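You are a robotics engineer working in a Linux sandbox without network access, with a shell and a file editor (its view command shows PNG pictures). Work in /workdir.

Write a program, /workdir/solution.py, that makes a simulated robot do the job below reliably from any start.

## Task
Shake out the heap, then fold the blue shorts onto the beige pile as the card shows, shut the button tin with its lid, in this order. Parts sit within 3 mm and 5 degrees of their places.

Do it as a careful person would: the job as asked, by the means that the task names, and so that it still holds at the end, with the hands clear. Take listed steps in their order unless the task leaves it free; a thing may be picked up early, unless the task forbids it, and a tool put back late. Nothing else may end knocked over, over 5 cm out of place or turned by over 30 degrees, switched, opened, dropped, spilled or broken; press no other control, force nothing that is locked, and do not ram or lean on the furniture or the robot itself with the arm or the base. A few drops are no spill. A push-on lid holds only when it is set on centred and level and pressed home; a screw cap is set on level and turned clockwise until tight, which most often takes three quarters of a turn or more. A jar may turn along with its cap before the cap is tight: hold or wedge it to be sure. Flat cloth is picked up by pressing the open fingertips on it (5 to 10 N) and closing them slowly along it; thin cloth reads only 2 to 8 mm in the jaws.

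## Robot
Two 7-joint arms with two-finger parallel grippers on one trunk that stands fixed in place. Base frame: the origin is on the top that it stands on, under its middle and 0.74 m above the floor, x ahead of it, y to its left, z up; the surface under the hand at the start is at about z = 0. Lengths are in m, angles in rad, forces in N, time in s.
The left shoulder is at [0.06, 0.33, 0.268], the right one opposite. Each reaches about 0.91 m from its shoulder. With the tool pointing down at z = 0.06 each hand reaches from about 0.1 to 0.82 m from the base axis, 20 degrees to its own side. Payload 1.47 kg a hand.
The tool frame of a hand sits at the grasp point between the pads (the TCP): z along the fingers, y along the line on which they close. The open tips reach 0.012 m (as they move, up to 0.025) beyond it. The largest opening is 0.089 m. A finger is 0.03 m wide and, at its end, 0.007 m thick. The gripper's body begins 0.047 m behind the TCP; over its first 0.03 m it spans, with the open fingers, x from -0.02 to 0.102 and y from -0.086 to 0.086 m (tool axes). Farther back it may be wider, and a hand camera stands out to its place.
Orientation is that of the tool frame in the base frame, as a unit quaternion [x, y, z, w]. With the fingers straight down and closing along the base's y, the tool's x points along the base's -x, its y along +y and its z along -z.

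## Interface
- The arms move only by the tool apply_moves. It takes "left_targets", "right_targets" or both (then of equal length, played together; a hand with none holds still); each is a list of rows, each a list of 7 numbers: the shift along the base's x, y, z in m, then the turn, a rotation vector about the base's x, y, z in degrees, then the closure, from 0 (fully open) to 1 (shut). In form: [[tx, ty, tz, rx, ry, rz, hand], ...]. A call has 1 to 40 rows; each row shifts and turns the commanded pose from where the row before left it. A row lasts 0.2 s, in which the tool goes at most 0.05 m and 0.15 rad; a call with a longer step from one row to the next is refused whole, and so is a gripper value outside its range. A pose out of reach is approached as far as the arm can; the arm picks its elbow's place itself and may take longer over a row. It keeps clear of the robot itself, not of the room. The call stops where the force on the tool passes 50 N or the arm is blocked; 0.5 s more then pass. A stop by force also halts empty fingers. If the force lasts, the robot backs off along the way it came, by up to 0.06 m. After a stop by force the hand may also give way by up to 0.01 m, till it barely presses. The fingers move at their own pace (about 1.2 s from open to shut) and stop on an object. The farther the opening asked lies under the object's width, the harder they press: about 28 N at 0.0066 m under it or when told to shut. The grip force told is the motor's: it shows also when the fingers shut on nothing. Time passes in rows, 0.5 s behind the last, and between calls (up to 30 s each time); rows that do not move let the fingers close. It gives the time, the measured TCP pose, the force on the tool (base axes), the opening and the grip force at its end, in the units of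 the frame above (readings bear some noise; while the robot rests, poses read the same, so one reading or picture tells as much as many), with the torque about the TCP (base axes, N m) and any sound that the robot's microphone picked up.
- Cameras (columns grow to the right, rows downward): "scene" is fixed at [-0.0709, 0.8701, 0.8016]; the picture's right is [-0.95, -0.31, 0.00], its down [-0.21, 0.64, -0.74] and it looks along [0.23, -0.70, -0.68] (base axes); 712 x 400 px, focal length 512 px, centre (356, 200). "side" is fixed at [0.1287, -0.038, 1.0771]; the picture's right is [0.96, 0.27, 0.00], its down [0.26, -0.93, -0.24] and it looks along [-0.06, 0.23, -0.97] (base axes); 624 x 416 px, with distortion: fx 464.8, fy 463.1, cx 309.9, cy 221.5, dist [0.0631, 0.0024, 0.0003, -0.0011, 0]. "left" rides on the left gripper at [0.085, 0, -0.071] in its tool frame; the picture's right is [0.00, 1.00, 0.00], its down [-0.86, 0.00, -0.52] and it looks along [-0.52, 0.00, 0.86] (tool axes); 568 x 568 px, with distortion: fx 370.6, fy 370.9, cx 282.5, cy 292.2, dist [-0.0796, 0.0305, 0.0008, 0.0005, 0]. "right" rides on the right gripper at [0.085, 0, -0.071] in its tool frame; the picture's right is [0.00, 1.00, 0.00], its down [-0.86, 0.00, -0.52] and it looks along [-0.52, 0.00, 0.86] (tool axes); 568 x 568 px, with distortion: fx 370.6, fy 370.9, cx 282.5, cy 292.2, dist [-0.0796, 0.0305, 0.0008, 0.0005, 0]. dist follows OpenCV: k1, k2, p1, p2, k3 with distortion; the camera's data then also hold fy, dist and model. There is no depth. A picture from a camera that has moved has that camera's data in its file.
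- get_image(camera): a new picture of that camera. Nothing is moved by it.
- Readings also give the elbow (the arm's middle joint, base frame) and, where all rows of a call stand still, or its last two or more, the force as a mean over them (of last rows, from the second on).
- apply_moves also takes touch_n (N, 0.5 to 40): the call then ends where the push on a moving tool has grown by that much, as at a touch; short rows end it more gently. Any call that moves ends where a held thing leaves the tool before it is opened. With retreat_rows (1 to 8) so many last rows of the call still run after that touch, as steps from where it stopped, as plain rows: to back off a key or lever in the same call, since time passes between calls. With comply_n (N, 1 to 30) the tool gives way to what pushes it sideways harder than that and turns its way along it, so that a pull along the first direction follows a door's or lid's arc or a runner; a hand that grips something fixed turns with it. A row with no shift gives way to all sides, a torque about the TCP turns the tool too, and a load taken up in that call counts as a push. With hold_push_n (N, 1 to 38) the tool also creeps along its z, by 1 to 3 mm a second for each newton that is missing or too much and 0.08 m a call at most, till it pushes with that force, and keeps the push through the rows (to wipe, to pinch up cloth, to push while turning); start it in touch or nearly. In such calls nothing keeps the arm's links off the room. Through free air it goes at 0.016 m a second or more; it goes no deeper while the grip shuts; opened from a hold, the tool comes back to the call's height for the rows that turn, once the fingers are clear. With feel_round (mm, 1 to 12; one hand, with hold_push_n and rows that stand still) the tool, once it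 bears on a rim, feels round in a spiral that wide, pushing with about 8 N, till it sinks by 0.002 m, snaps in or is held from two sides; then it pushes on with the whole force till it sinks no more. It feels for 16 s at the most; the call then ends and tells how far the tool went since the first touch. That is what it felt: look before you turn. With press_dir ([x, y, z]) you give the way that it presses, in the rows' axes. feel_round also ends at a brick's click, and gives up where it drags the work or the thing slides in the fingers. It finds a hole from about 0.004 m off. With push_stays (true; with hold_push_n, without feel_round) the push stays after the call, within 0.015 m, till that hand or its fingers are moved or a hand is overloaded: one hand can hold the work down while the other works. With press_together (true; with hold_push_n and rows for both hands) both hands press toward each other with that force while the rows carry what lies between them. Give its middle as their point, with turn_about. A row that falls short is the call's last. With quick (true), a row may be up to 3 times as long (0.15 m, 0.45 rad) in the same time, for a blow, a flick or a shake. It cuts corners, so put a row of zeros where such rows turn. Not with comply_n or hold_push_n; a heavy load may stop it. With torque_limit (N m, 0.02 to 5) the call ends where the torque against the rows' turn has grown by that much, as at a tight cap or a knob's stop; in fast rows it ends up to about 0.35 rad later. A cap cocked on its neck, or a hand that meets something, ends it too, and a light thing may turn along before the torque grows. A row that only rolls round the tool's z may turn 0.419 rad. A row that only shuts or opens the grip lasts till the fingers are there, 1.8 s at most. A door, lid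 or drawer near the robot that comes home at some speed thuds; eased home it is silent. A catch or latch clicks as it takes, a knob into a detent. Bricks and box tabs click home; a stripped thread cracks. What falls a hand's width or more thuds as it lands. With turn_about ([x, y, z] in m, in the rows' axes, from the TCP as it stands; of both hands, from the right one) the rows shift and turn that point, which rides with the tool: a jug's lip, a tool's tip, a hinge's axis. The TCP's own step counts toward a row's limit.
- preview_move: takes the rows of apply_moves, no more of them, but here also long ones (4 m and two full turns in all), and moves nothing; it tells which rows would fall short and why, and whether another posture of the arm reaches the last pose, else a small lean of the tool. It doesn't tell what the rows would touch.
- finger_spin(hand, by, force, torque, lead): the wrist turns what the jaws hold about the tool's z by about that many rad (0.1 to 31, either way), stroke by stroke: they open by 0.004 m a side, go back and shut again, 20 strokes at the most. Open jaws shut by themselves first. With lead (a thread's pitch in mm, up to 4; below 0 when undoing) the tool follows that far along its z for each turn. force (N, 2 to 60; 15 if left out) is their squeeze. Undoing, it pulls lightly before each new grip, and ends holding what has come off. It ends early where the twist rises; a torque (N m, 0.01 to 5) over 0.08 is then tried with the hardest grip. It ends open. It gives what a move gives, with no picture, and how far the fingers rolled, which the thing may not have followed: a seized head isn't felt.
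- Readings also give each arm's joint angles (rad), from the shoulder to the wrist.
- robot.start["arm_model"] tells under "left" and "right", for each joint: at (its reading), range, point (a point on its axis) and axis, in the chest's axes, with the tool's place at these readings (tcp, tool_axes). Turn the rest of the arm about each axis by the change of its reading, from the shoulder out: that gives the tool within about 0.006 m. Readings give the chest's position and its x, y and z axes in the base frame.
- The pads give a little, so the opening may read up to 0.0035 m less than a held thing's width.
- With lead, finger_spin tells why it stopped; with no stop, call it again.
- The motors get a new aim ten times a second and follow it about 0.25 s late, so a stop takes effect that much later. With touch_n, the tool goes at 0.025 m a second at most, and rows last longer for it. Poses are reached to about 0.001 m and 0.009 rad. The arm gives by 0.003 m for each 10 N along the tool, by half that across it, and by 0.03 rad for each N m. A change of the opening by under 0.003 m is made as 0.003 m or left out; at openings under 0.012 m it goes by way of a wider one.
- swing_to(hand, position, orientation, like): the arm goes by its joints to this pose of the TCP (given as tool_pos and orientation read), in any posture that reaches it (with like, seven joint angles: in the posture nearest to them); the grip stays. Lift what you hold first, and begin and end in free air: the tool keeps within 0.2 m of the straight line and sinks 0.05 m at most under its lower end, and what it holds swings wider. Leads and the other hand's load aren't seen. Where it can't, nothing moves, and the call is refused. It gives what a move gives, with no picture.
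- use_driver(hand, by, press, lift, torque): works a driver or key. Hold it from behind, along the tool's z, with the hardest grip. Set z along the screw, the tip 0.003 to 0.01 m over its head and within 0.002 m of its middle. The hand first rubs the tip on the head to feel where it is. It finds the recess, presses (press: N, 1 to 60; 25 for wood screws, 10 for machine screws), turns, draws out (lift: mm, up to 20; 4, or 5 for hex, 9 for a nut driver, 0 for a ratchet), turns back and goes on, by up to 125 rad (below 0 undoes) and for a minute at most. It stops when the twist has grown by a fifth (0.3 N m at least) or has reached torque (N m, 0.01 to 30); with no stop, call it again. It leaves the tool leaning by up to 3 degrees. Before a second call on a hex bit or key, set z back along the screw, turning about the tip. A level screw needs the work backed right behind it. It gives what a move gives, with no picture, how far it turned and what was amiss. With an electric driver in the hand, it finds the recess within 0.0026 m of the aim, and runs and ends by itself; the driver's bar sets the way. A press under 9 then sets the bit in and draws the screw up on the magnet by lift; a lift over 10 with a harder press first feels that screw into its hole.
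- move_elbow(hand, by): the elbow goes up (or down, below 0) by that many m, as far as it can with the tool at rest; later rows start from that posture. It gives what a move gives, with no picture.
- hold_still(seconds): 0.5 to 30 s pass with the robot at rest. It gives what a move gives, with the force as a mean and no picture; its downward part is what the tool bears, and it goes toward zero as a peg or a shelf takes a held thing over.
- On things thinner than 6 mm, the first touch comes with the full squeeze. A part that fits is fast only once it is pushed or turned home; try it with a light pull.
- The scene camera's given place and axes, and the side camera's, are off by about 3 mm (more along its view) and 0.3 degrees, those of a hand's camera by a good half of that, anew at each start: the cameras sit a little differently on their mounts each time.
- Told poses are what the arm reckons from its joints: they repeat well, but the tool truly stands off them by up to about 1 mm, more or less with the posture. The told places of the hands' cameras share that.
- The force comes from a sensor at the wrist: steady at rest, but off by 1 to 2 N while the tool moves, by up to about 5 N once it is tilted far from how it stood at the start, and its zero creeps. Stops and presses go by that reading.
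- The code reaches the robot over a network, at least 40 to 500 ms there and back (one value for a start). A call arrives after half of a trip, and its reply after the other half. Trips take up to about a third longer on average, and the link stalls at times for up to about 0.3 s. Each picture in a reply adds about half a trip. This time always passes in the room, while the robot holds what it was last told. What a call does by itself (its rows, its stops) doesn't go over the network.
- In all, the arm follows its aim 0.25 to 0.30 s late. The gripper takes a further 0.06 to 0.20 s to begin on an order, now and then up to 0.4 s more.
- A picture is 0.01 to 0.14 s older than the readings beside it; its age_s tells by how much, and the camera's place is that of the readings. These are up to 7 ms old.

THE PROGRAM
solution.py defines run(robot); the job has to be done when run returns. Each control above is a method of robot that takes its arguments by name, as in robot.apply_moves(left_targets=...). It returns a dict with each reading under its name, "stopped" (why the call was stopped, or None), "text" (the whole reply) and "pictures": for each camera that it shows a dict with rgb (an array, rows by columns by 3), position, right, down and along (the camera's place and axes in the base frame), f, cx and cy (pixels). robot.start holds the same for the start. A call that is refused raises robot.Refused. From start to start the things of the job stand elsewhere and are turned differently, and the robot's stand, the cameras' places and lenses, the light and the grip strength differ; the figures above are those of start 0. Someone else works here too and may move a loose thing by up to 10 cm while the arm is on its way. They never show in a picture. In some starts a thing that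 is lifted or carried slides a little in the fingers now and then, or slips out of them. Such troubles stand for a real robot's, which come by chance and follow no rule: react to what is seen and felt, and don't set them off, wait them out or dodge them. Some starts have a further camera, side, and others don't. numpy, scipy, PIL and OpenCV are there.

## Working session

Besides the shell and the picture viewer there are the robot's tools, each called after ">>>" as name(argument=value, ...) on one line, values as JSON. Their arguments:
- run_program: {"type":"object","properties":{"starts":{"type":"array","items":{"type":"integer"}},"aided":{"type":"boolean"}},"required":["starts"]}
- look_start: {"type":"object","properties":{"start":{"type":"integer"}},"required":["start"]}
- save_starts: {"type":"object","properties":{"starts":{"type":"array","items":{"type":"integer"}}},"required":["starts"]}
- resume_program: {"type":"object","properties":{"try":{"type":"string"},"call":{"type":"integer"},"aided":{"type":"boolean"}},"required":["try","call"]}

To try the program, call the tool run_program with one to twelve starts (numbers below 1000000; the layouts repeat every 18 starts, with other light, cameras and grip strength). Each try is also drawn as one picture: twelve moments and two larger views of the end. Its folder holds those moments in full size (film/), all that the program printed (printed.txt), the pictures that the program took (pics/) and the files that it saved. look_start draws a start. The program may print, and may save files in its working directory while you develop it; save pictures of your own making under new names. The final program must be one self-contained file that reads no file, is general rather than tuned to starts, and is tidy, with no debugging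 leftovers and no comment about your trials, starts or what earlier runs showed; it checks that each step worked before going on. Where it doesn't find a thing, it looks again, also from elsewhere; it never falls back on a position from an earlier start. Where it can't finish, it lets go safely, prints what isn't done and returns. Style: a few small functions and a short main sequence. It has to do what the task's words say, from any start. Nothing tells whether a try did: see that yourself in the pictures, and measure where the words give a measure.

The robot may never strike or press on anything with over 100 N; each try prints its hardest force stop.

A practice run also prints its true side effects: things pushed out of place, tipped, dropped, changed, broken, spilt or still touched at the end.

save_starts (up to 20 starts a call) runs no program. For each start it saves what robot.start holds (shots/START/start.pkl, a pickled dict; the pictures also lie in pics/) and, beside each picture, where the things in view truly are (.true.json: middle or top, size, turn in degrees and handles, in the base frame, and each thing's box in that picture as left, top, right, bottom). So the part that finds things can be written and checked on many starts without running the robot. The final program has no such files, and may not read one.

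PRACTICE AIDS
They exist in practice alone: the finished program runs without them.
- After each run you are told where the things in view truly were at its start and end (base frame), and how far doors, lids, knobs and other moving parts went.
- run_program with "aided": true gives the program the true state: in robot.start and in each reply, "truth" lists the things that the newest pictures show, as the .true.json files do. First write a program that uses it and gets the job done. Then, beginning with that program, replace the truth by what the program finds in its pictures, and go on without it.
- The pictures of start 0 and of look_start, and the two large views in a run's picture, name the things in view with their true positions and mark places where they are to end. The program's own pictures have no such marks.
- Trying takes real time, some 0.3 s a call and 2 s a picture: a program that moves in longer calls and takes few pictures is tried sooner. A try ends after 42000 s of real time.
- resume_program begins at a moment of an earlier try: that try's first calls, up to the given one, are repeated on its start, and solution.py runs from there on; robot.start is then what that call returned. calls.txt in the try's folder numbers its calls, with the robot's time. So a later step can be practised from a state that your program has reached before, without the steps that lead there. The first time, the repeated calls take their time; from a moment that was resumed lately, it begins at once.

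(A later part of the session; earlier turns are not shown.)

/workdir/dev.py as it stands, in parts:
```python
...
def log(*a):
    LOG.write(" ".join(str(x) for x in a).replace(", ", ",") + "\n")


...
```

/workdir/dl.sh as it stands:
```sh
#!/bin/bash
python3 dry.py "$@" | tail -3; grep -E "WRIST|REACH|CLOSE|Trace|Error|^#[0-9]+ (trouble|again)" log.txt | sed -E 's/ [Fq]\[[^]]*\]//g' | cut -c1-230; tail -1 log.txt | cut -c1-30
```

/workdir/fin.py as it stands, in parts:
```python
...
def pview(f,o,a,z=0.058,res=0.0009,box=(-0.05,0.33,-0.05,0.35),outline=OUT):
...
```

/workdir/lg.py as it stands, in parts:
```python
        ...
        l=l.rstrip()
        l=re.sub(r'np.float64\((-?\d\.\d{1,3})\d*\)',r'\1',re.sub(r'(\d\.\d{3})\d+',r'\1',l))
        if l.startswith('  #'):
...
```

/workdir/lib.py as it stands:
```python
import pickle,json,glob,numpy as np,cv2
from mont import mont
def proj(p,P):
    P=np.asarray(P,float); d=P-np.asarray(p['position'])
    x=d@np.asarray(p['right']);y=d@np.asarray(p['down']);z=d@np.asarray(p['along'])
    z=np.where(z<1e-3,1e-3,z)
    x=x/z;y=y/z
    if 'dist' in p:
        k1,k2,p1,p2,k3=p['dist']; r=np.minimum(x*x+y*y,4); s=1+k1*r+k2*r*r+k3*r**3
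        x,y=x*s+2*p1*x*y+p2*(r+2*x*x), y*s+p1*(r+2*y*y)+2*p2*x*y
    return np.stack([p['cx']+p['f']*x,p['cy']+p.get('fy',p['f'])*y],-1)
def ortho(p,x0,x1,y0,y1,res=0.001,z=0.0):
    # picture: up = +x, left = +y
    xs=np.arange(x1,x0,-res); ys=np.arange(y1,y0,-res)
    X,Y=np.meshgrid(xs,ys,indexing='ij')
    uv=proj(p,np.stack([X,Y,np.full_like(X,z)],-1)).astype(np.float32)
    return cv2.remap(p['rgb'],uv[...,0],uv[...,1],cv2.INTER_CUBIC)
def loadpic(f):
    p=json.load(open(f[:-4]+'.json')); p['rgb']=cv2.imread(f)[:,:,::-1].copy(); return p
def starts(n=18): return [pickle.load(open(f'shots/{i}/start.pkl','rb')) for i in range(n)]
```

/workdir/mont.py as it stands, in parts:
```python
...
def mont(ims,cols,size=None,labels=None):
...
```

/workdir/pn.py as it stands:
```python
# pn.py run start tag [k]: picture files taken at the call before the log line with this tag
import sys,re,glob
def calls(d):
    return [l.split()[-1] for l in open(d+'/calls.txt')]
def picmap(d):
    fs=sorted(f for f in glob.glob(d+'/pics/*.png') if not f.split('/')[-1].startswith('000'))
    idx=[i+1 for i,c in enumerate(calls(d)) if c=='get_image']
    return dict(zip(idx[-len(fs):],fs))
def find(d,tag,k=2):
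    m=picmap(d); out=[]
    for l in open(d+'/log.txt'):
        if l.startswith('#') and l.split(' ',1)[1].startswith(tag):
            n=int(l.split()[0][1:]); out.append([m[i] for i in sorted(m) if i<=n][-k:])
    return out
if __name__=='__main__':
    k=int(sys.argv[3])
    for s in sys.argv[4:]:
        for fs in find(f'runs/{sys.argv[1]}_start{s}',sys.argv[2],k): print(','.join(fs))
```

View /workdir/v/b.png

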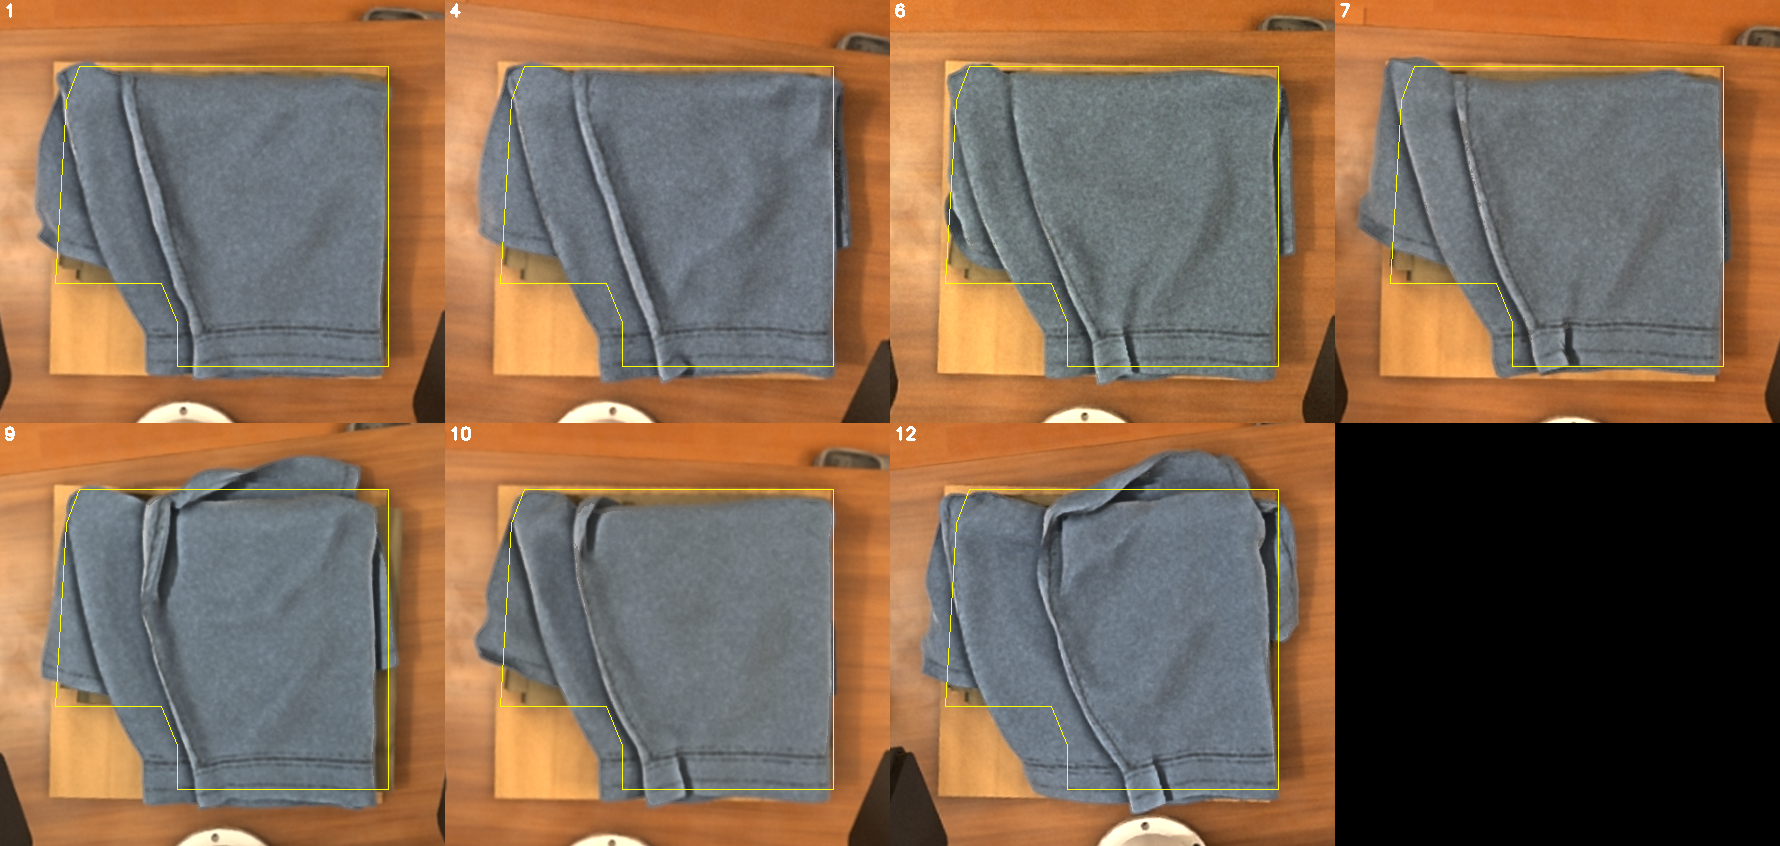

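View /workdir/v/a.png

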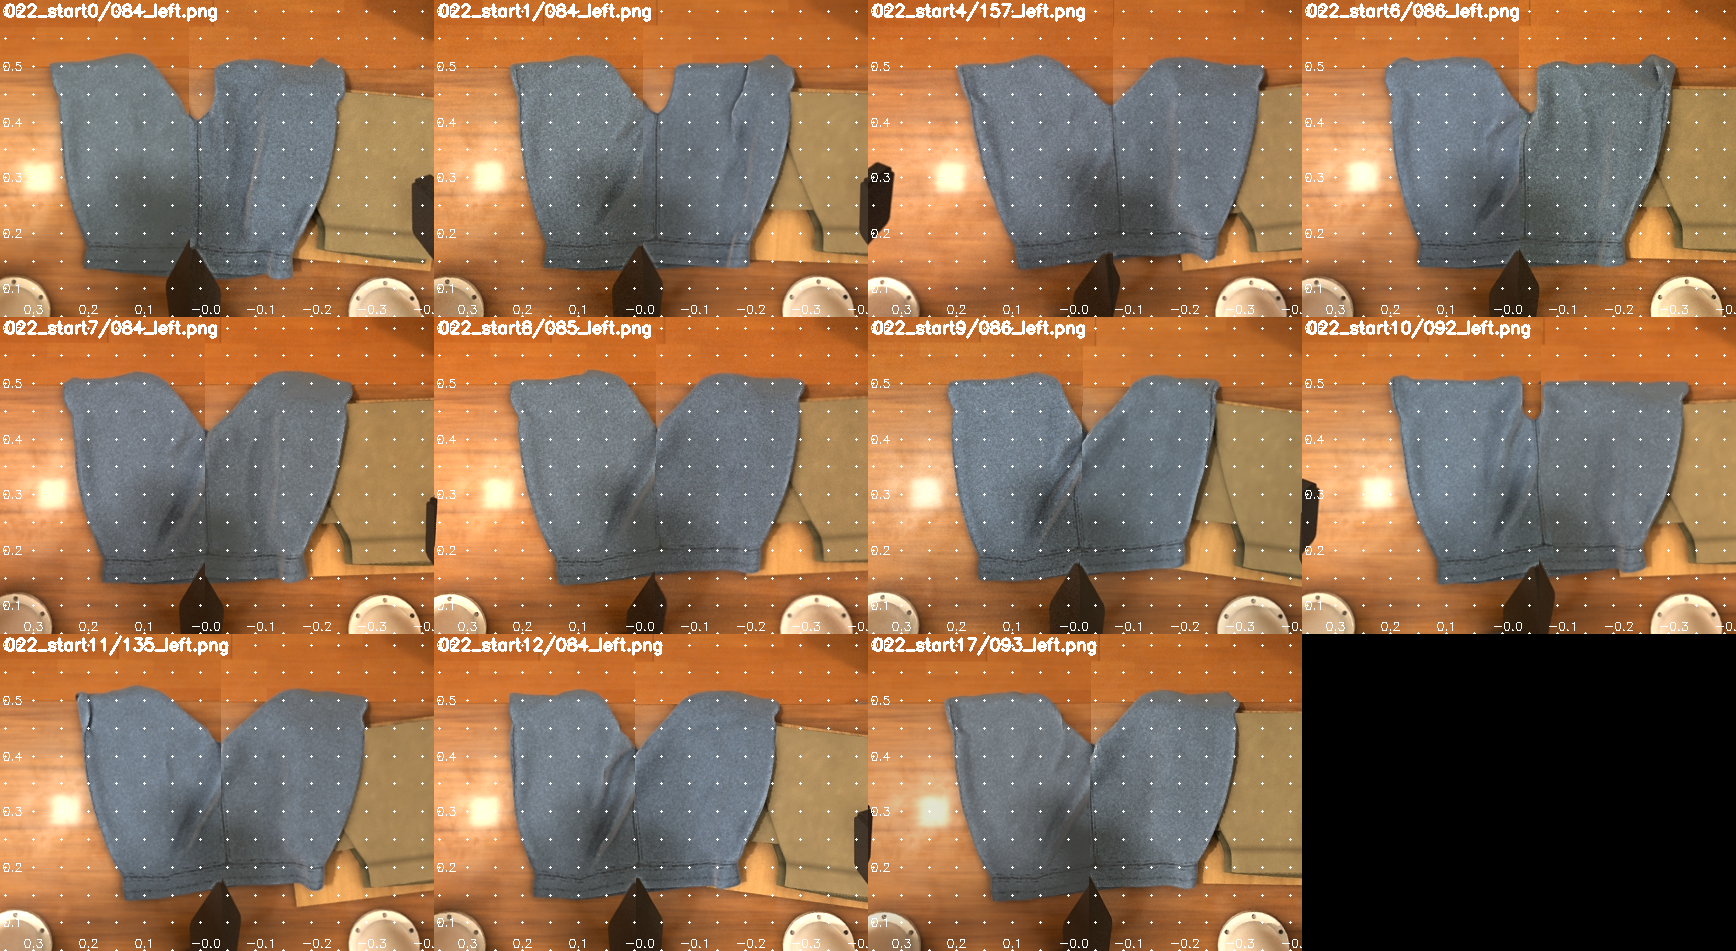

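```bash
cd /workdir; for s in 0 17 7; do echo "== $s"; awk '/ open origin/{n++} n>=1' runs/022_start$s/log.txt | sed -E 's/ q\[[^]]*\]//g; s/np.float64//g; s/([0-9]\.[0-9]{3})[0-9]+/\1/g; s/neck.*//' | cut -c1-330 | head -21; done
```

```text
== 0
#56 open origin [0.187,0.02] angle -5.3 fit=0.951 waist=0.369 good=True TRUE [[0.594,-0.277,0.06],[0.525,0.239,-0.172],[0.198,0.207,0.01],[0.165,-0.165,0.039]] 
  #57 t113.6 r3206 | l [0.239,0.136,0.031] w19.5 F[1.1,-0.1,0.0]
  #58 t115.3 r3252 | l [0.24,0.135,0.028] w19.5 F[-0.3,1.1,6.9]
  #59 t119.9 r3388 | r [0.22,-0.05,0.029] w19.5 F[0.4,-0.9,1.7]
  #60 t121.6 r3452 | r [0.22,-0.05,0.028] w20.1 F[-0.8,-2.0,6.8]
#62 pressed w19.5 20.1  TRUE [[0.519,-0.275,-0.12],[0.518,0.239,-0.173],[0.198,0.205,0.011],[0.166,-0.163,0.038]] 
  #63 t124.9 r3562 | l [0.173,0.136,0.027] w20.1 F[4.0,0.1,6.6] | r [0.162,-0.045,0.028] w20.5 F[2.8,0.0,5.4]
  #64 t127.1 r3619 | l [0.17,0.137,0.105] w19.5 F[1.1,0.1,-0.2] | r [0.161,-0.046,0.106] w19.5 F[0.2,0.4,-0.4]
  #65 t129.3 r3630 | l [0.282,0.199,0.393] w88.8 F[1.2,0.0,0.2] | r [0.285,-0.162,0.393] w88.8 F[0.3,0.4,-0.7]
#67 open origin [0.131,0.021] angle -2.8 fit=0.928 waist=0.362 good=True TRUE [[0.53,-0.236,-0.088],[0.524,0.258,-0.113],[0.138,0.207,0.009],[0.134,-0.163,0.034]] 
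  #68 t134.2 r3658 | l [0.144,-0.154,0.041] w40.3 F[0.5,-0.2,-0.2] | r [0.438,-0.24,0.072] w39.3 F[0.1,-0.4,-0.5]
  #69 t144.6 r4012 | l [0.144,-0.154,0.034] w7.9 F[-0.7,0.8,6.0] OFF [-0.004,0.0,-0.01] 0.01 | r [0.44,-0.239,0.066] w8.3 F[0.7,-0.1,5.8]
#71 seam taken w7.9 8.3 downs={'left': 0.025,'right': (0.320)} ends={'left': array([0.025     ,0.144]),'right': array([0.320,0.215 ])} TRUE [[0.53,-0.24,-0.087],[0.524,0.258,-0.112],[0.137,0.198,0.01],[0.135,-0.156,0.021]] 
  #72 t147.3 r4130 | l [0.149,-0.124,0.118] w7.6 F[1.7,-0.1,-0.6] OFF [-0.015,-0.287,0.082] 0.39 | r [0.433,-0.209,0.147] w0.0 F[0.2,-0.1,-0.3] OFF [-0.023,-0.429,0.111] 0.01 stopped in row 4 (right hand): the held thing left the tool; the commanded pose is now the measured one
#73 trouble the cloth is not in the fingers TRUE [[0.531,-0.247,-0.079],[0.524,0.258,-0.112],[0.137,0.198,0.01],[0.141,-0.131,0.105]] 
le("the cloth is not in the fingers")
<run_path>.Trouble: the cloth is not in the fingers

During handling of the above exception,another exception occurred:

Traceback (most recent call last):
== 17
#64 open origin [0.19,-0.037] angle -4.4 fit=0.949 waist=0.363 good=True TRUE [[0.594,-0.322,0.05],[0.489,0.181,-0.16],[0.203,0.148,0.009],[0.181,-0.218,0.02]] 
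  #65 t123.4 r3301 | l [0.239,0.082,0.029] w20.5 F[-0.1,0.6,2.0]
  #66 t125.2 r3352 | l [0.239,0.081,0.028] w20.5 F[-0.9,1.9,6.5]
  #67 t130.1 r3513 | r [0.224,-0.112,0.032] w20.1 F[0.0,-0.2,0.1]
  #68 t131.9 r3569 | r [0.225,-0.111,0.029] w20.1 F[-1.6,-2.0,7.9]
#70 pressed w20.5 20.1  TRUE [[0.499,-0.324,-0.101],[0.495,0.182,-0.161],[0.204,0.146,0.01],[0.184,-0.217,0.02]] 
  #71 t136.4 r3716 | l [0.173,0.079,0.028] w20.1 F[1.1,-0.1,2.5] | r [0.174,-0.076,0.044] w20.1 F[-0.3,-0.2,-0.2] OFF [0.013,0.036,0.016] 0.08 stops so far: 1 stopped in row 6 (right hand): the arm was blocked; the commanded pose is now the measured one
  #72 t138.6 r3774 | l [0.173,0.078,0.108] w20.1 F[-0.1,0.3,0.0] | r [0.173,-0.076,0.123] w20.1 F[0.0,0.2,-0.3] stops so far: 1
  #73 t141.6 r3786 | l [0.286,0.143,0.395] w88.8 F[0.2,0.3,0.1] | r [0.282,-0.216,0.394] w88.8 F[0.0,-0.5,-0.4] stops so far: 1
#75 open origin [0.153,-0.046] angle 3.6 fit=0.919 waist=0.348 good=True TRUE [[0.507,-0.29,-0.104],[0.519,0.197,-0.119],[0.145,0.138,0.011],[0.177,-0.226,0.019]] 
  #76 t146.0 r3817 | l [0.189,-0.222,0.043] w39.9 F[-0.6,0.0,0.2] | r [0.458,-0.286,0.072] w39.9 F[-0.4,-0.1,-0.1] stops so far: 1
  #77 t157.0 r4247 | l [0.19,-0.222,0.036] w8.3 F[0.7,0.9,5.4] OFF [0.001,-0.002,-0.008] 0.01 | r [0.46,-0.285,0.067] w6.9 F[0.3,-1.3,6.0] stops so far: 1
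#79 seam taken w8.3 6.9 downs={'left': 0.025,'right': (0.291)} ends={'left': array([0.025     ,0.141]),'right': array([0.291,0.191])} TRUE [[0.502,-0.293,-0.104],[0.519,0.198,-0.119],[0.148,0.127,0.014],[0.179,-0.226,0.018]] 
  #80 t160.1 r4355 | l [0.187,-0.191,0.118] w8.3 F[0.8,0.4,-0.3] OFF [0.018,-0.288,0.082] 0.34 | r [0.445,-0.256,0.148] w0.0 F[0.1,-0.2,-0.1] OFF [0.018,-0.419,0.112] 0.01 stops so far: 1 stopped in row 4 (right hand): the held thing left the tool; the commanded pose is now the measured one
#81 trouble the cloth is not in the fingers TRUE [[0.507,-0.297,-0.101],[0.519,0.198,-0.119],[0.148,0.128,0.014],[0.176,-0.199,0.103]] 
le("the cloth is not in the fingers")
<run_path>.Trouble: the cloth is not in the fingers

During handling of the above exception,another exception occurred:

Traceback (most recent call last):
== 7
#58 open origin [0.211,-0.007] angle -4.1 fit=0.977 waist=0.366 good=True TRUE [[0.586,-0.306,0.074],[0.512,0.224,-0.177],[0.22,0.181,0.007],[0.197,-0.188,0.043]] 
  #59 t89.3 r2788 | l [0.259,0.11,0.032] w20.1 F[-0.5,0.5,0.2]
  #60 t90.8 r2824 | l [0.26,0.109,0.028] w20.1 F[-1.2,2.6,7.6]
  #61 t95.0 r2960 | r [0.244,-0.094,0.029] w20.1 F[0.2,-1.4,2.2]
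  #62 t96.4 r3010 | r [0.244,-0.093,0.028] w20.1 F[-0.2,-2.2,5.9]
#64 pressed w20.1 20.1  TRUE [[0.5,-0.289,-0.139],[0.503,0.225,-0.177],[0.221,0.18,0.008],[0.199,-0.184,0.04]] 
  #65 t98.7 r3102 | l [0.173,0.109,0.028] w20.9 F[3.3,0.4,6.6] | r [0.166,-0.077,0.034] w20.1 F[0.3,-0.4,0.1] OFF [0.006,0.015,0.006] 0.03
  #66 t100.6 r3149 | l [0.172,0.111,0.105] w20.1 F[-0.1,0.2,-0.1] | r [0.162,-0.092,0.106] w20.1 F[0.2,-0.4,-0.2] OFF [-0.005,-0.015,-0.009] 0.03
  #67 t103.2 r3166 | l [0.285,0.173,0.395] w88.9 F[-0.3,0.1,0.0] | r [0.284,-0.187,0.394] w88.9 F[1.7,0.0,-0.6]
#69 open origin [0.147,-0.004] angle 0.3 fit=0.920 waist=0.348 good=True TRUE [[0.522,-0.254,-0.115],[0.522,0.226,-0.116],[0.144,0.177,0.009],[0.161,-0.189,0.032]] 
  #70 t107.6 r3216 | l [0.172,-0.176,0.044] w39.5 F[0.1,0.1,0.1] | r [0.443,-0.248,0.073] w39.5 F[0.1,-0.4,-0.1]
  #71 t116.6 r3533 | l [0.175,-0.176,0.036] w6.8 F[0.7,1.9,6.1] | r [0.445,-0.246,0.066] w6.1 F[-0.4,0.6,6.0] OFF [0.001,-0.001,-0.008] 0.01
#73 seam taken w6.8 6.1 downs={'left': 0.025,'right': (0.295)} ends={'left': array([0.025     ,0.137]),'right': array([0.295,0.192])} TRUE [[0.518,-0.266,-0.11],[0.521,0.227,-0.115],[0.144,0.166,0.009],[0.167,-0.178,0.017]] 
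  #74 t121.7 r3686 | l [0.17,0.133,0.034] w6.5 F[0.5,-1.0,2.3] | r [0.435,0.19,0.034] w3.4 F[-0.3,-2.5,4.4]
#76 leg held w6.5 3.4  TRUE [[0.488,0.022,0.033],[0.519,0.236,-0.118],[0.145,0.183,0.008],[0.161,0.132,0.016]] 
  #77 t123.3 r3745 | l [0.17,0.134,0.03] w25.5 F[0.3,0.0,3.8] | r [0.439,0.191,0.031] w25.1 F[-1.1,0.1,4.5]
  #78 t125.6 r3820 | l [0.169,0.179,0.101] w24.3 F[0.1,0.3,-0.1] | r [0.439,0.234,0.1] w24.7 F[0.0,-0.1,0.0]
  #79 t127.5 r3842 | l [0.282,0.286,0.392] w88.9 F[-0.2,0.6,0.1] | r [0.284,-0.073,0.39] w88.9 F[1.7,0.0,-0.9]
#81 doubled origin [0.135,0.033] angle -8.5 fit=0.873 TRUE [[0.485,0.048,0.031],[0.518,0.259,-0.122],[0.148,0.218,0.008],[0.166,0.178,0.028]] 
  #82 t131.4 r3889 | l [0.448,0.26,0.035] w54.7 F[-0.2,0.2,0.3] | r [0.396,0.014,0.033] w54.3 F[0.0,-0.7,1.2]
  #83 t136.2 r4095 | l [0.45,0.257,0.029] w6.5 F[-1.0,-0.5,8.0] OFF [0.001,-0.004,-0.008] 0.01 | r [0.398,0.016,0.032] w11.0 F[-0.3,0.0,8.7]
```

```bash
cd /workdir; for s in 8 11 1 4 6 9 10 12; do echo "== $s"; awk '/ seam taken/{n++} n==1' runs/022_start$s/log.txt | sed -E 's/ q\[[^]]*\]//g; s/np.float64//g; s/([0-9]\.[0-9]{3})[0-9]+/\1/g; s/neck.*//; s/downs.*TRUE/TRUE/' | cut -c1-270 | head -7 | grep -v "w88\|w89\|w2[45]\.[0-9] F.*w2[45]"; done
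```

```text
== 8
#75 seam taken w8.8 6.4 TRUE [[0.499,-0.31,-0.128],[0.518,0.212,-0.122],[0.147,0.123,0.016],[0.174,-0.22,0.023]] 
  #76 t123.3 r3433 | l [0.189,-0.187,0.118] w8.8 F[0.1,0.0,-0.8] OFF [0.02,-0.285,0.082] 0.35 | r [0.431,-0.251,0.148] w0.0 F[0.3,-0.2,0.1] OFF [0.019,-0.416,0.112] 0.00 stops so far: 1 stopped in row 4 (right hand): the held thing left the tool; the commanded pose is n
#77 trouble the cloth is not in the fingers TRUE [[0.506,-0.318,-0.117],[0.518,0.212,-0.122],[0.147,0.123,0.017],[0.175,-0.194,0.109]] 
== 11
#120 seam taken w3.3 6.3 TRUE [[0.497,-0.282,-0.126],[0.525,0.223,-0.109],[0.145,0.131,0.013],[0.184,-0.213,0.017]] 
  #121 t181.6 r4681 | l [0.19,-0.184,0.118] w3.3 F[1.3,0.1,-0.5] OFF [0.019,-0.282,0.082] 0.34 | r [0.412,-0.249,0.147] w0.0 F[0.7,-0.1,-0.2] OFF [0.018,-0.415,0.111] 0.00 stops so far: 1 stopped in row 4 (right hand): the held thing left the tool; the commanded pose is
#122 trouble the cloth is not in the fingers TRUE [[0.508,-0.289,-0.121],[0.525,0.223,-0.109],[0.146,0.131,0.014],[0.182,-0.193,0.092]] 
le("the cloth is not in the fingers")
<run_path>.Trouble: the cloth is not in the fingers

During handling of the above exception,another exception occurred:
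== 1
#73 seam taken w8.3 2.4 TRUE [[0.541,-0.266,-0.097],[0.519,0.197,-0.121],[0.141,0.153,0.016],[0.149,-0.201,0.028]] 
  #74 t122.1 r3585 | l [0.165,0.12,0.032] w8.3 F[-0.2,-0.4,1.1] | r [0.428,0.166,0.034] w2.4 F[1.2,-0.4,3.5]
#76 leg held w8.3 2.4  TRUE [[0.537,0.037,0.015],[0.517,0.212,-0.121],[0.14,0.168,0.011],[0.148,0.117,0.027]] 
#81 doubled origin [0.126,0.007] angle -8.4 fit=0.839 TRUE [[0.54,0.158,-0.089],[0.516,0.231,-0.126],[0.144,0.204,0.011],[0.151,0.162,0.024]] 
== 4
#140 seam taken w7.9 2.3 TRUE [[0.517,-0.346,-0.128],[0.51,0.194,-0.116],[0.142,0.084,0.016],[0.178,-0.26,0.018]] 
  #141 t204.1 r4956 | l [0.163,0.052,0.033] w7.9 F[0.1,-0.5,1.1] | r [0.401,0.13,0.035] w2.3 F[-0.5,-1.2,1.5]
#143 leg held w7.9 2.3  TRUE [[0.451,-0.059,0.03],[0.512,0.194,-0.12],[0.142,0.096,0.014],[0.157,0.051,0.015]] 
#148 doubled origin [0.143,-0.057] angle -3.8 fit=0.845 TRUE [[0.394,-0.032,0.033],[0.51,0.215,-0.123],[0.142,0.132,0.013],[0.156,0.093,0.022]] 
== 6
#73 seam taken w8.0 6.9 TRUE [[0.557,-0.3,-0.085],[0.519,0.186,-0.11],[0.143,0.145,0.007],[0.154,-0.213,0.019]] 
  #74 t142.5 r3876 | l [0.166,0.108,0.034] w7.6 F[0.0,-1.4,4.1] | r [0.427,0.157,0.036] w2.3 F[-0.1,-2.6,6.2]
#76 leg held w7.6 2.3  TRUE [[0.435,0.007,0.039],[0.519,0.201,-0.11],[0.143,0.161,0.007],[0.148,0.105,0.017]] 
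#81 doubled origin [0.133,-0.001] angle -7.2 fit=0.847 TRUE [[0.437,0.032,0.036],[0.517,0.227,-0.112],[0.144,0.194,0.007],[0.15,0.149,0.023]] 
== 9
#75 seam taken w8.0 7.0 TRUE [[0.525,-0.258,-0.139],[0.523,0.176,-0.129],[0.15,0.149,0.011],[0.187,-0.204,0.019]] 
  #76 t121.8 r3538 | l [0.177,0.12,0.034] w3.2 F[-0.2,-1.0,4.3] | r [0.4,0.166,0.035] w3.8 F[-0.4,0.0,1.2] stops so far: 1
#78 leg held w3.2 3.8  TRUE [[0.406,-0.026,0.043],[0.52,0.194,-0.131],[0.152,0.16,0.008],[0.163,0.119,0.017]] 
#83 doubled origin [0.143,-0.002] angle -5.7 fit=0.841 TRUE [[0.408,-0.001,0.04],[0.52,0.216,-0.132],[0.152,0.195,0.007],[0.164,0.164,0.017]] 
== 10
#77 seam taken w8.8 5.9 TRUE [[0.5,-0.34,-0.121],[0.533,0.198,-0.102],[0.14,0.103,0.01],[0.179,-0.247,0.018]] 
  #78 t164.3 r4415 | l [0.169,0.074,0.034] w8.4 F[0.4,-1.5,3.8] | r [0.404,0.139,0.037] w3.8 F[0.0,-2.7,7.0] stops so far: 1
#80 leg held w8.4 3.8  TRUE [[0.512,-0.02,0.024],[0.531,0.202,-0.106],[0.141,0.114,0.009],[0.151,0.069,0.018]] 
#85 doubled origin [0.145,-0.037] angle -3.3 fit=0.871 TRUE [[0.512,0.008,0.023],[0.531,0.229,-0.106],[0.14,0.152,0.009],[0.153,0.116,0.024]] 
== 12
#73 seam taken w8.8 5.3 TRUE [[0.51,-0.239,-0.117],[0.532,0.207,-0.118],[0.151,0.167,0.01],[0.184,-0.18,0.019]] 
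  #74 t121.6 r3772 | l [0.176,0.14,0.034] w8.3 F[-0.5,-0.8,3.8] | r [0.4,0.181,0.034] w2.4 F[0.1,-1.3,2.9] stops so far: 1
#76 leg held w8.3 2.4  TRUE [[0.4,-0.003,0.062],[0.531,0.21,-0.119],[0.152,0.185,0.009],[0.162,0.136,0.019]] 
#81 doubled origin [0.132,0.034] angle -9.7 fit=0.880 TRUE [[0.396,0.028,0.06],[0.53,0.234,-0.12],[0.153,0.221,0.009],[0.164,0.184,0.025]] 
```

```bash
cd /workdir; grep -h "#corners \[" runs/022_start*/log.txt; python3 - <<'EOF'
from fin import *
ims=[];lab=[]
for s in (1,6,7,10):
    d=f'runs/022_start{s}'
    l=[l for l in open(d+'/log.txt') if re.match(r'#\d+ done pile',l)][0]; fs=find(d,'done',3)[0]
    m=re.search(r'pile (\[.*?\]) (\S+)',l)
    for f in fs[:2]:
        ims.append(pview(f,np.array(eval(m[1])),float(m[2]),res=0.0004,box=(-0.03,0.13,0.08,0.25))); lab.append(f'{s} {f[-9:]}')
cv2.imwrite('v/a.png',mont(ims,4,None,lab))
EOF
```

```text
#corners [[86,241,42],[120,309,34],[-10,223,34],[-8,159,64]] top 0.085
#corners [[149,142,41],[121,307,46],[-13,214,37],[-10,151,65]] top 0.096
#corners [[320,40,9],[114,323,16],[-3,229,10],[-17,120,60]] top 0.09
#corners [[85,226,41],[113,326,9],[-13,209,52],[-5,138,64]] top 0.087
#corners [[130,216,41],[152,301,51],[-10,212,38],[-9,148,63]] top 0.079
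#corners [[98,234,41],[124,329,17],[-11,207,35],[2,148,69]] top 0.085
#corners [[289,21,19],[107,313,26],[-14,224,36],[-14,161,53]] top 0.086
```

View /workdir/v/a.png

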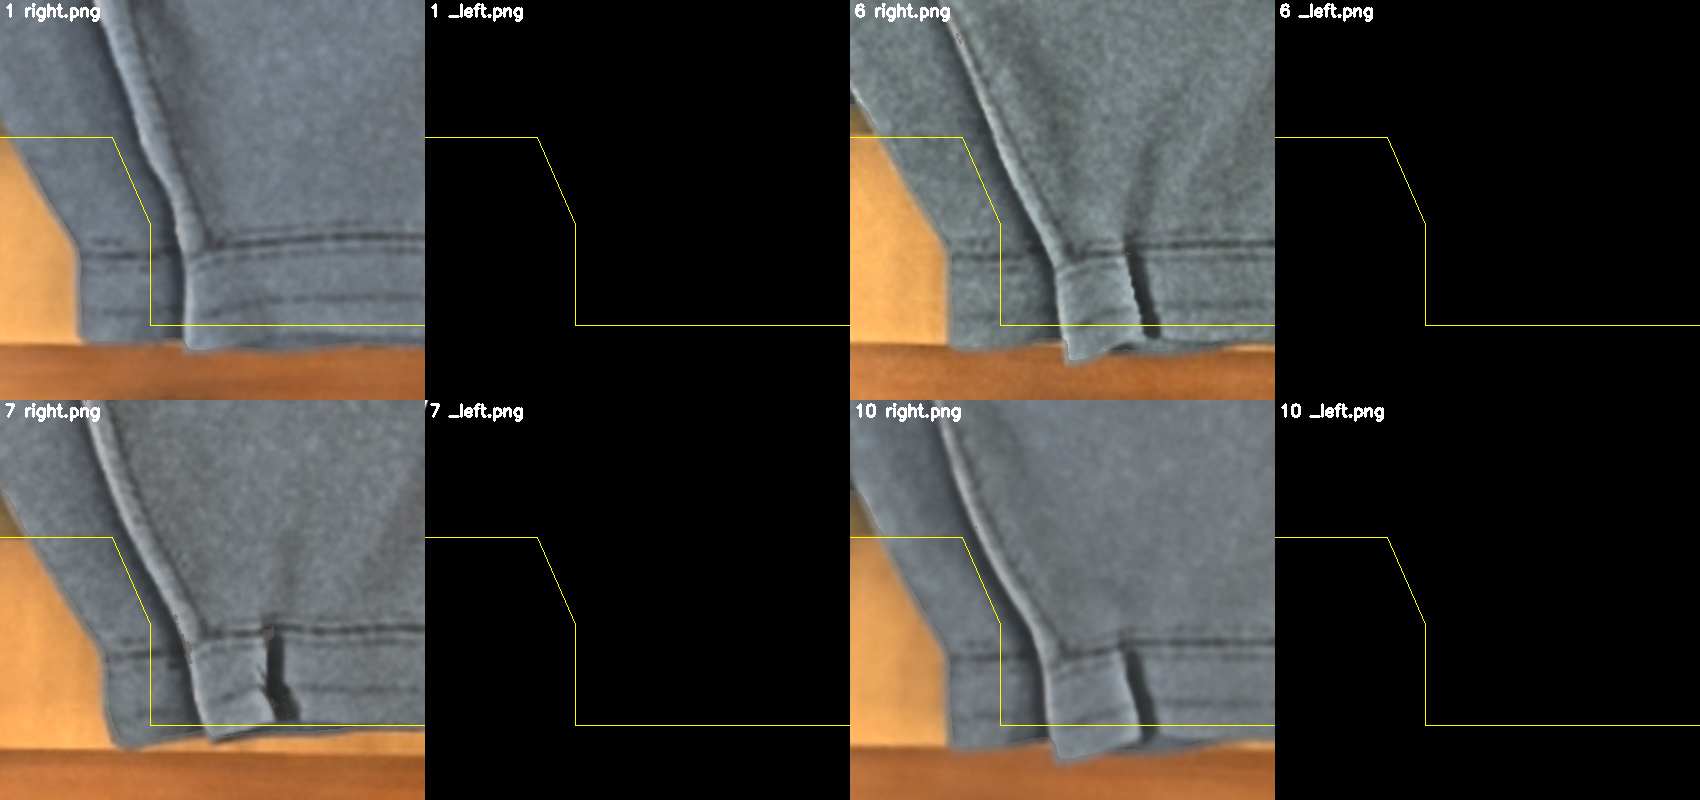

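```bash
cd /workdir; ls v | head -50; ls runs/022_start1 runs/022_start1/film; grep -h "done pile" runs/018_start9/log.txt | cut -c1-300; grep -h "doubled" runs/022_start*/log.txt | sed -E 's/.*neck/neck/'
```

```text
a.png
b.png
card.png
sc0.png
sc9.png
side.png
runs/022_start1:
calls.txt
film
film.png
log.txt
pics
printed.txt
solution.py

runs/022_start1/film:
00_0s.png
01_21s.png
02_41s.png
03_60s.png
04_76s.png
05_88s.png
06_105s.png
07_122s.png
08_141s.png
09_157s.png
10_188s.png
11_216s.png
#78 done pile [0.154,-0.494] -7.0 TRUE [[0.235,-0.248,0.045],[0.224,-0.22,0.04],[0.156,-0.315,0.034],[0.198,-0.294,0.072]] neck [0.15,-0.471,0.063] open 0.29 top 0.078 
neck [0.125,0.014,0.003] open 0.42 top 0.033 
neck [0.141,-0.04,0.009] open 0.41 top 0.031 
neck [0.135,0.032,0.01] open 0.42 top 0.069 
neck [0.14,-0.052,0.002] open 0.41 top 0.039 
neck [0.13,0.0,0.007] open 0.42 top 0.044 
neck [0.134,0.027,0.012] open 0.41 top 0.038 
neck [0.136,0.007,0.005] open 0.4 top 0.042 
```

View /workdir/runs/022_start1/film.png

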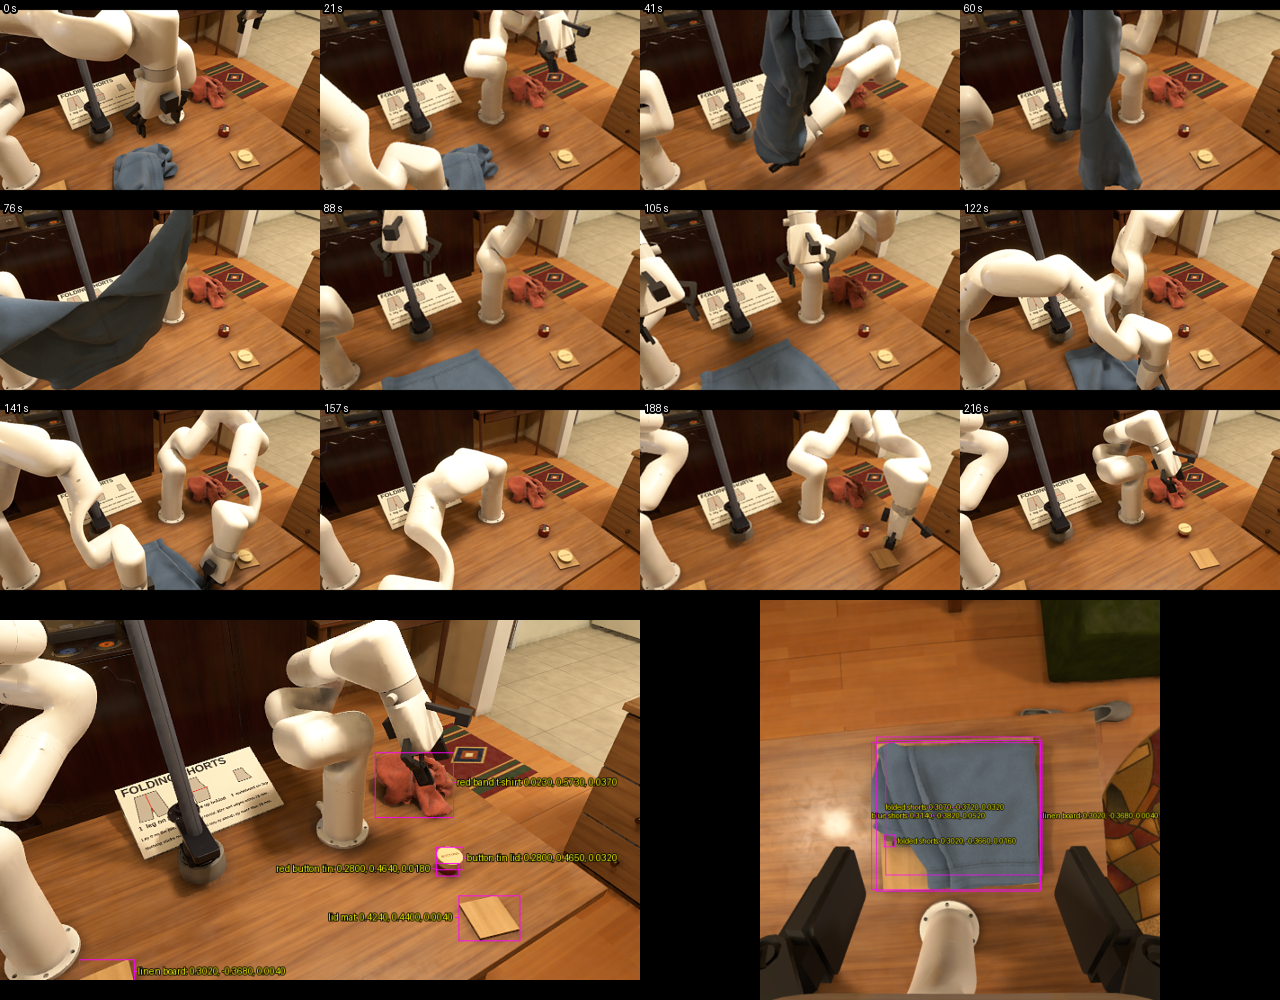

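View /workdir/v/card.png

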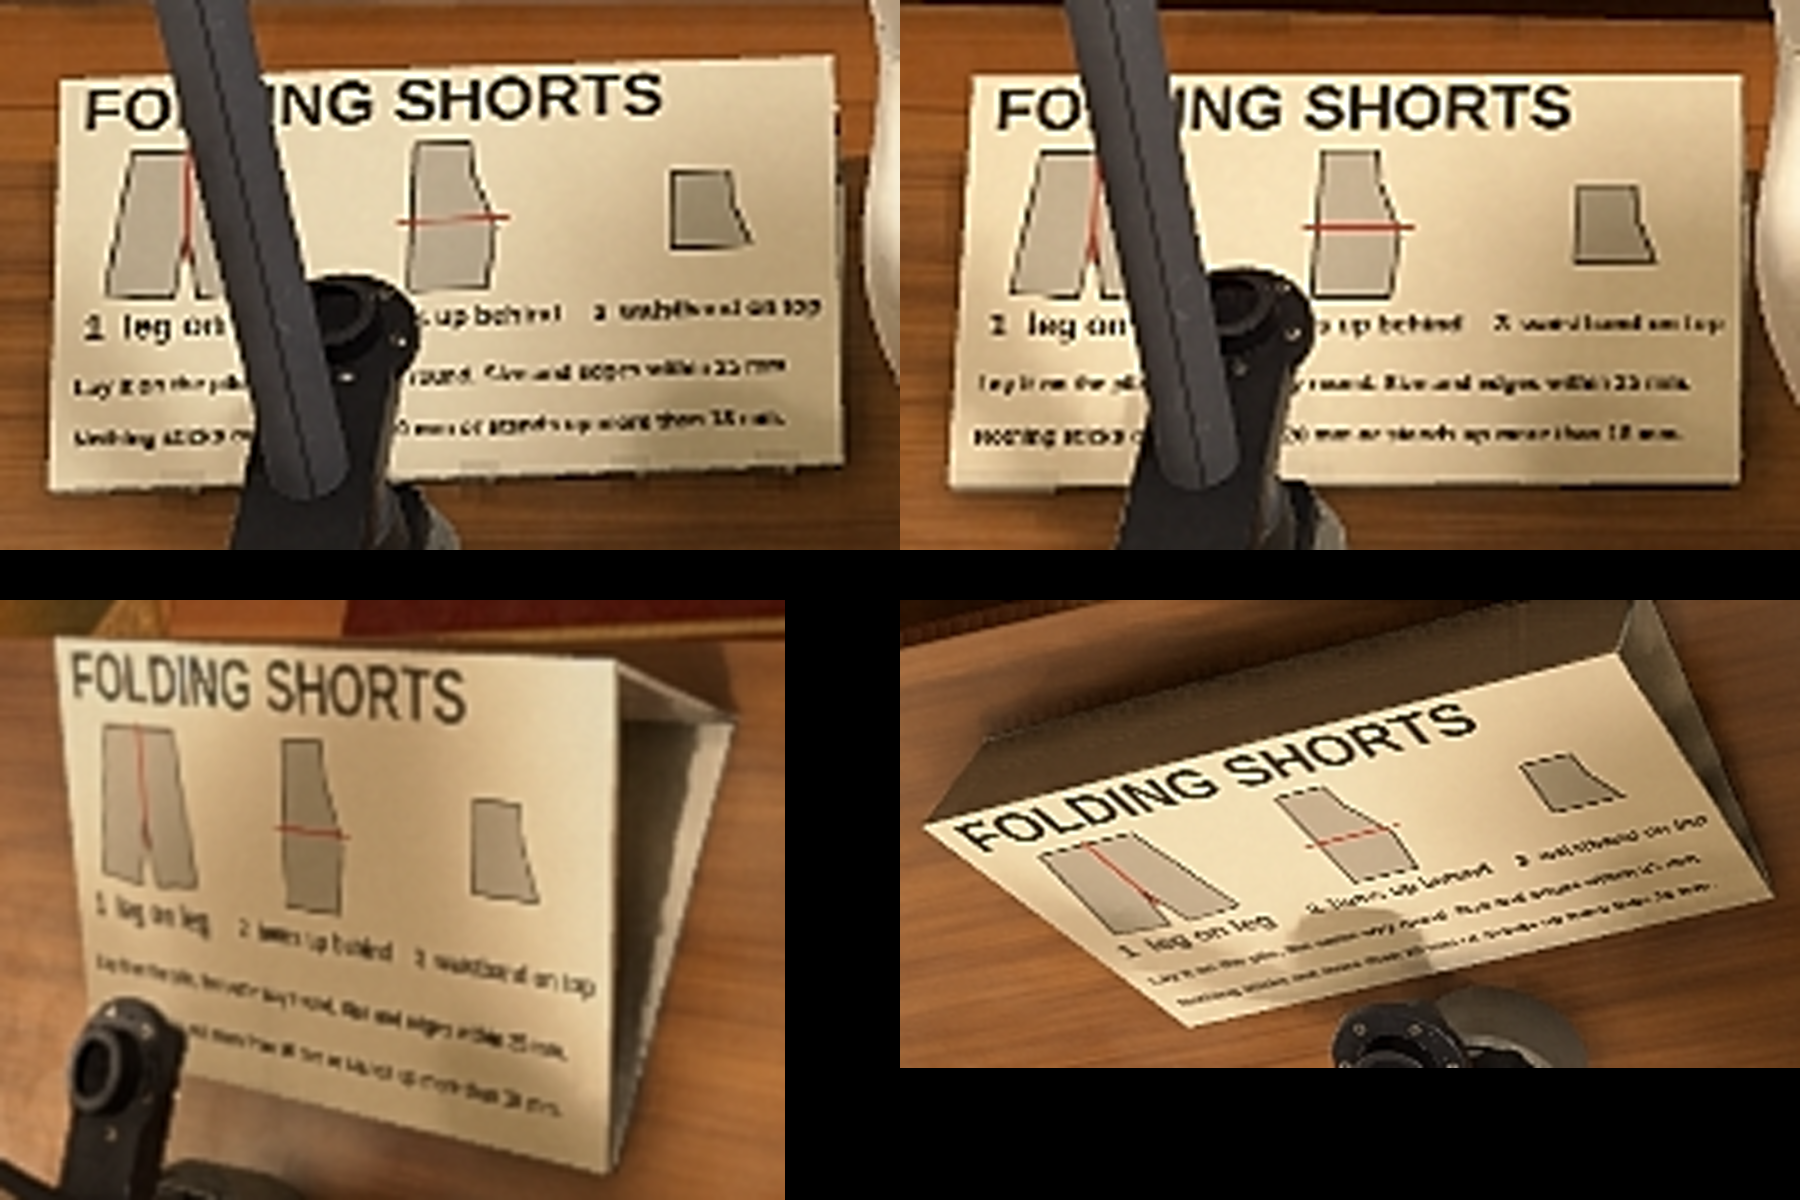

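```bash
cd /workdir; python3 - <<'EOF'
from fin import *
ims=[];lab=[]
for s in (1,4,6,7,9,10,12):
    d=f'runs/022_start{s}'
    l=[l for l in open(d+'/log.txt') if re.match(r'#\d+ done pile',l)][0]; fs=find(d,'done',3)[0]
    m=re.search(r'pile (\[.*?\]) (\S+)',l); o=np.array(eval(m[1]))
    for f in fs[1:]:
        p=loadpic(f); c=proj(p,np.array([[o[0]+0.135,o[1]+0.15,0.05]]))[0]; r=p['f']*0.24/np.linalg.norm(np.array(p['position'])-[o[0]+0.135,o[1]+0.15,0.05])
        im=cv2.getRectSubPix(p['rgb'],(int(2*r),int(1.5*r)),(float(c[0]),float(c[1])))
        ims.append(cv2.resize(im[...,::-1],(400,300),interpolation=cv2.INTER_CUBIC)); lab.append(f'{s} {f[-9:]}')
cv2.imwrite('v/a.png',mont(ims,4,None,lab))
EOF
```

```text
(no output)
```

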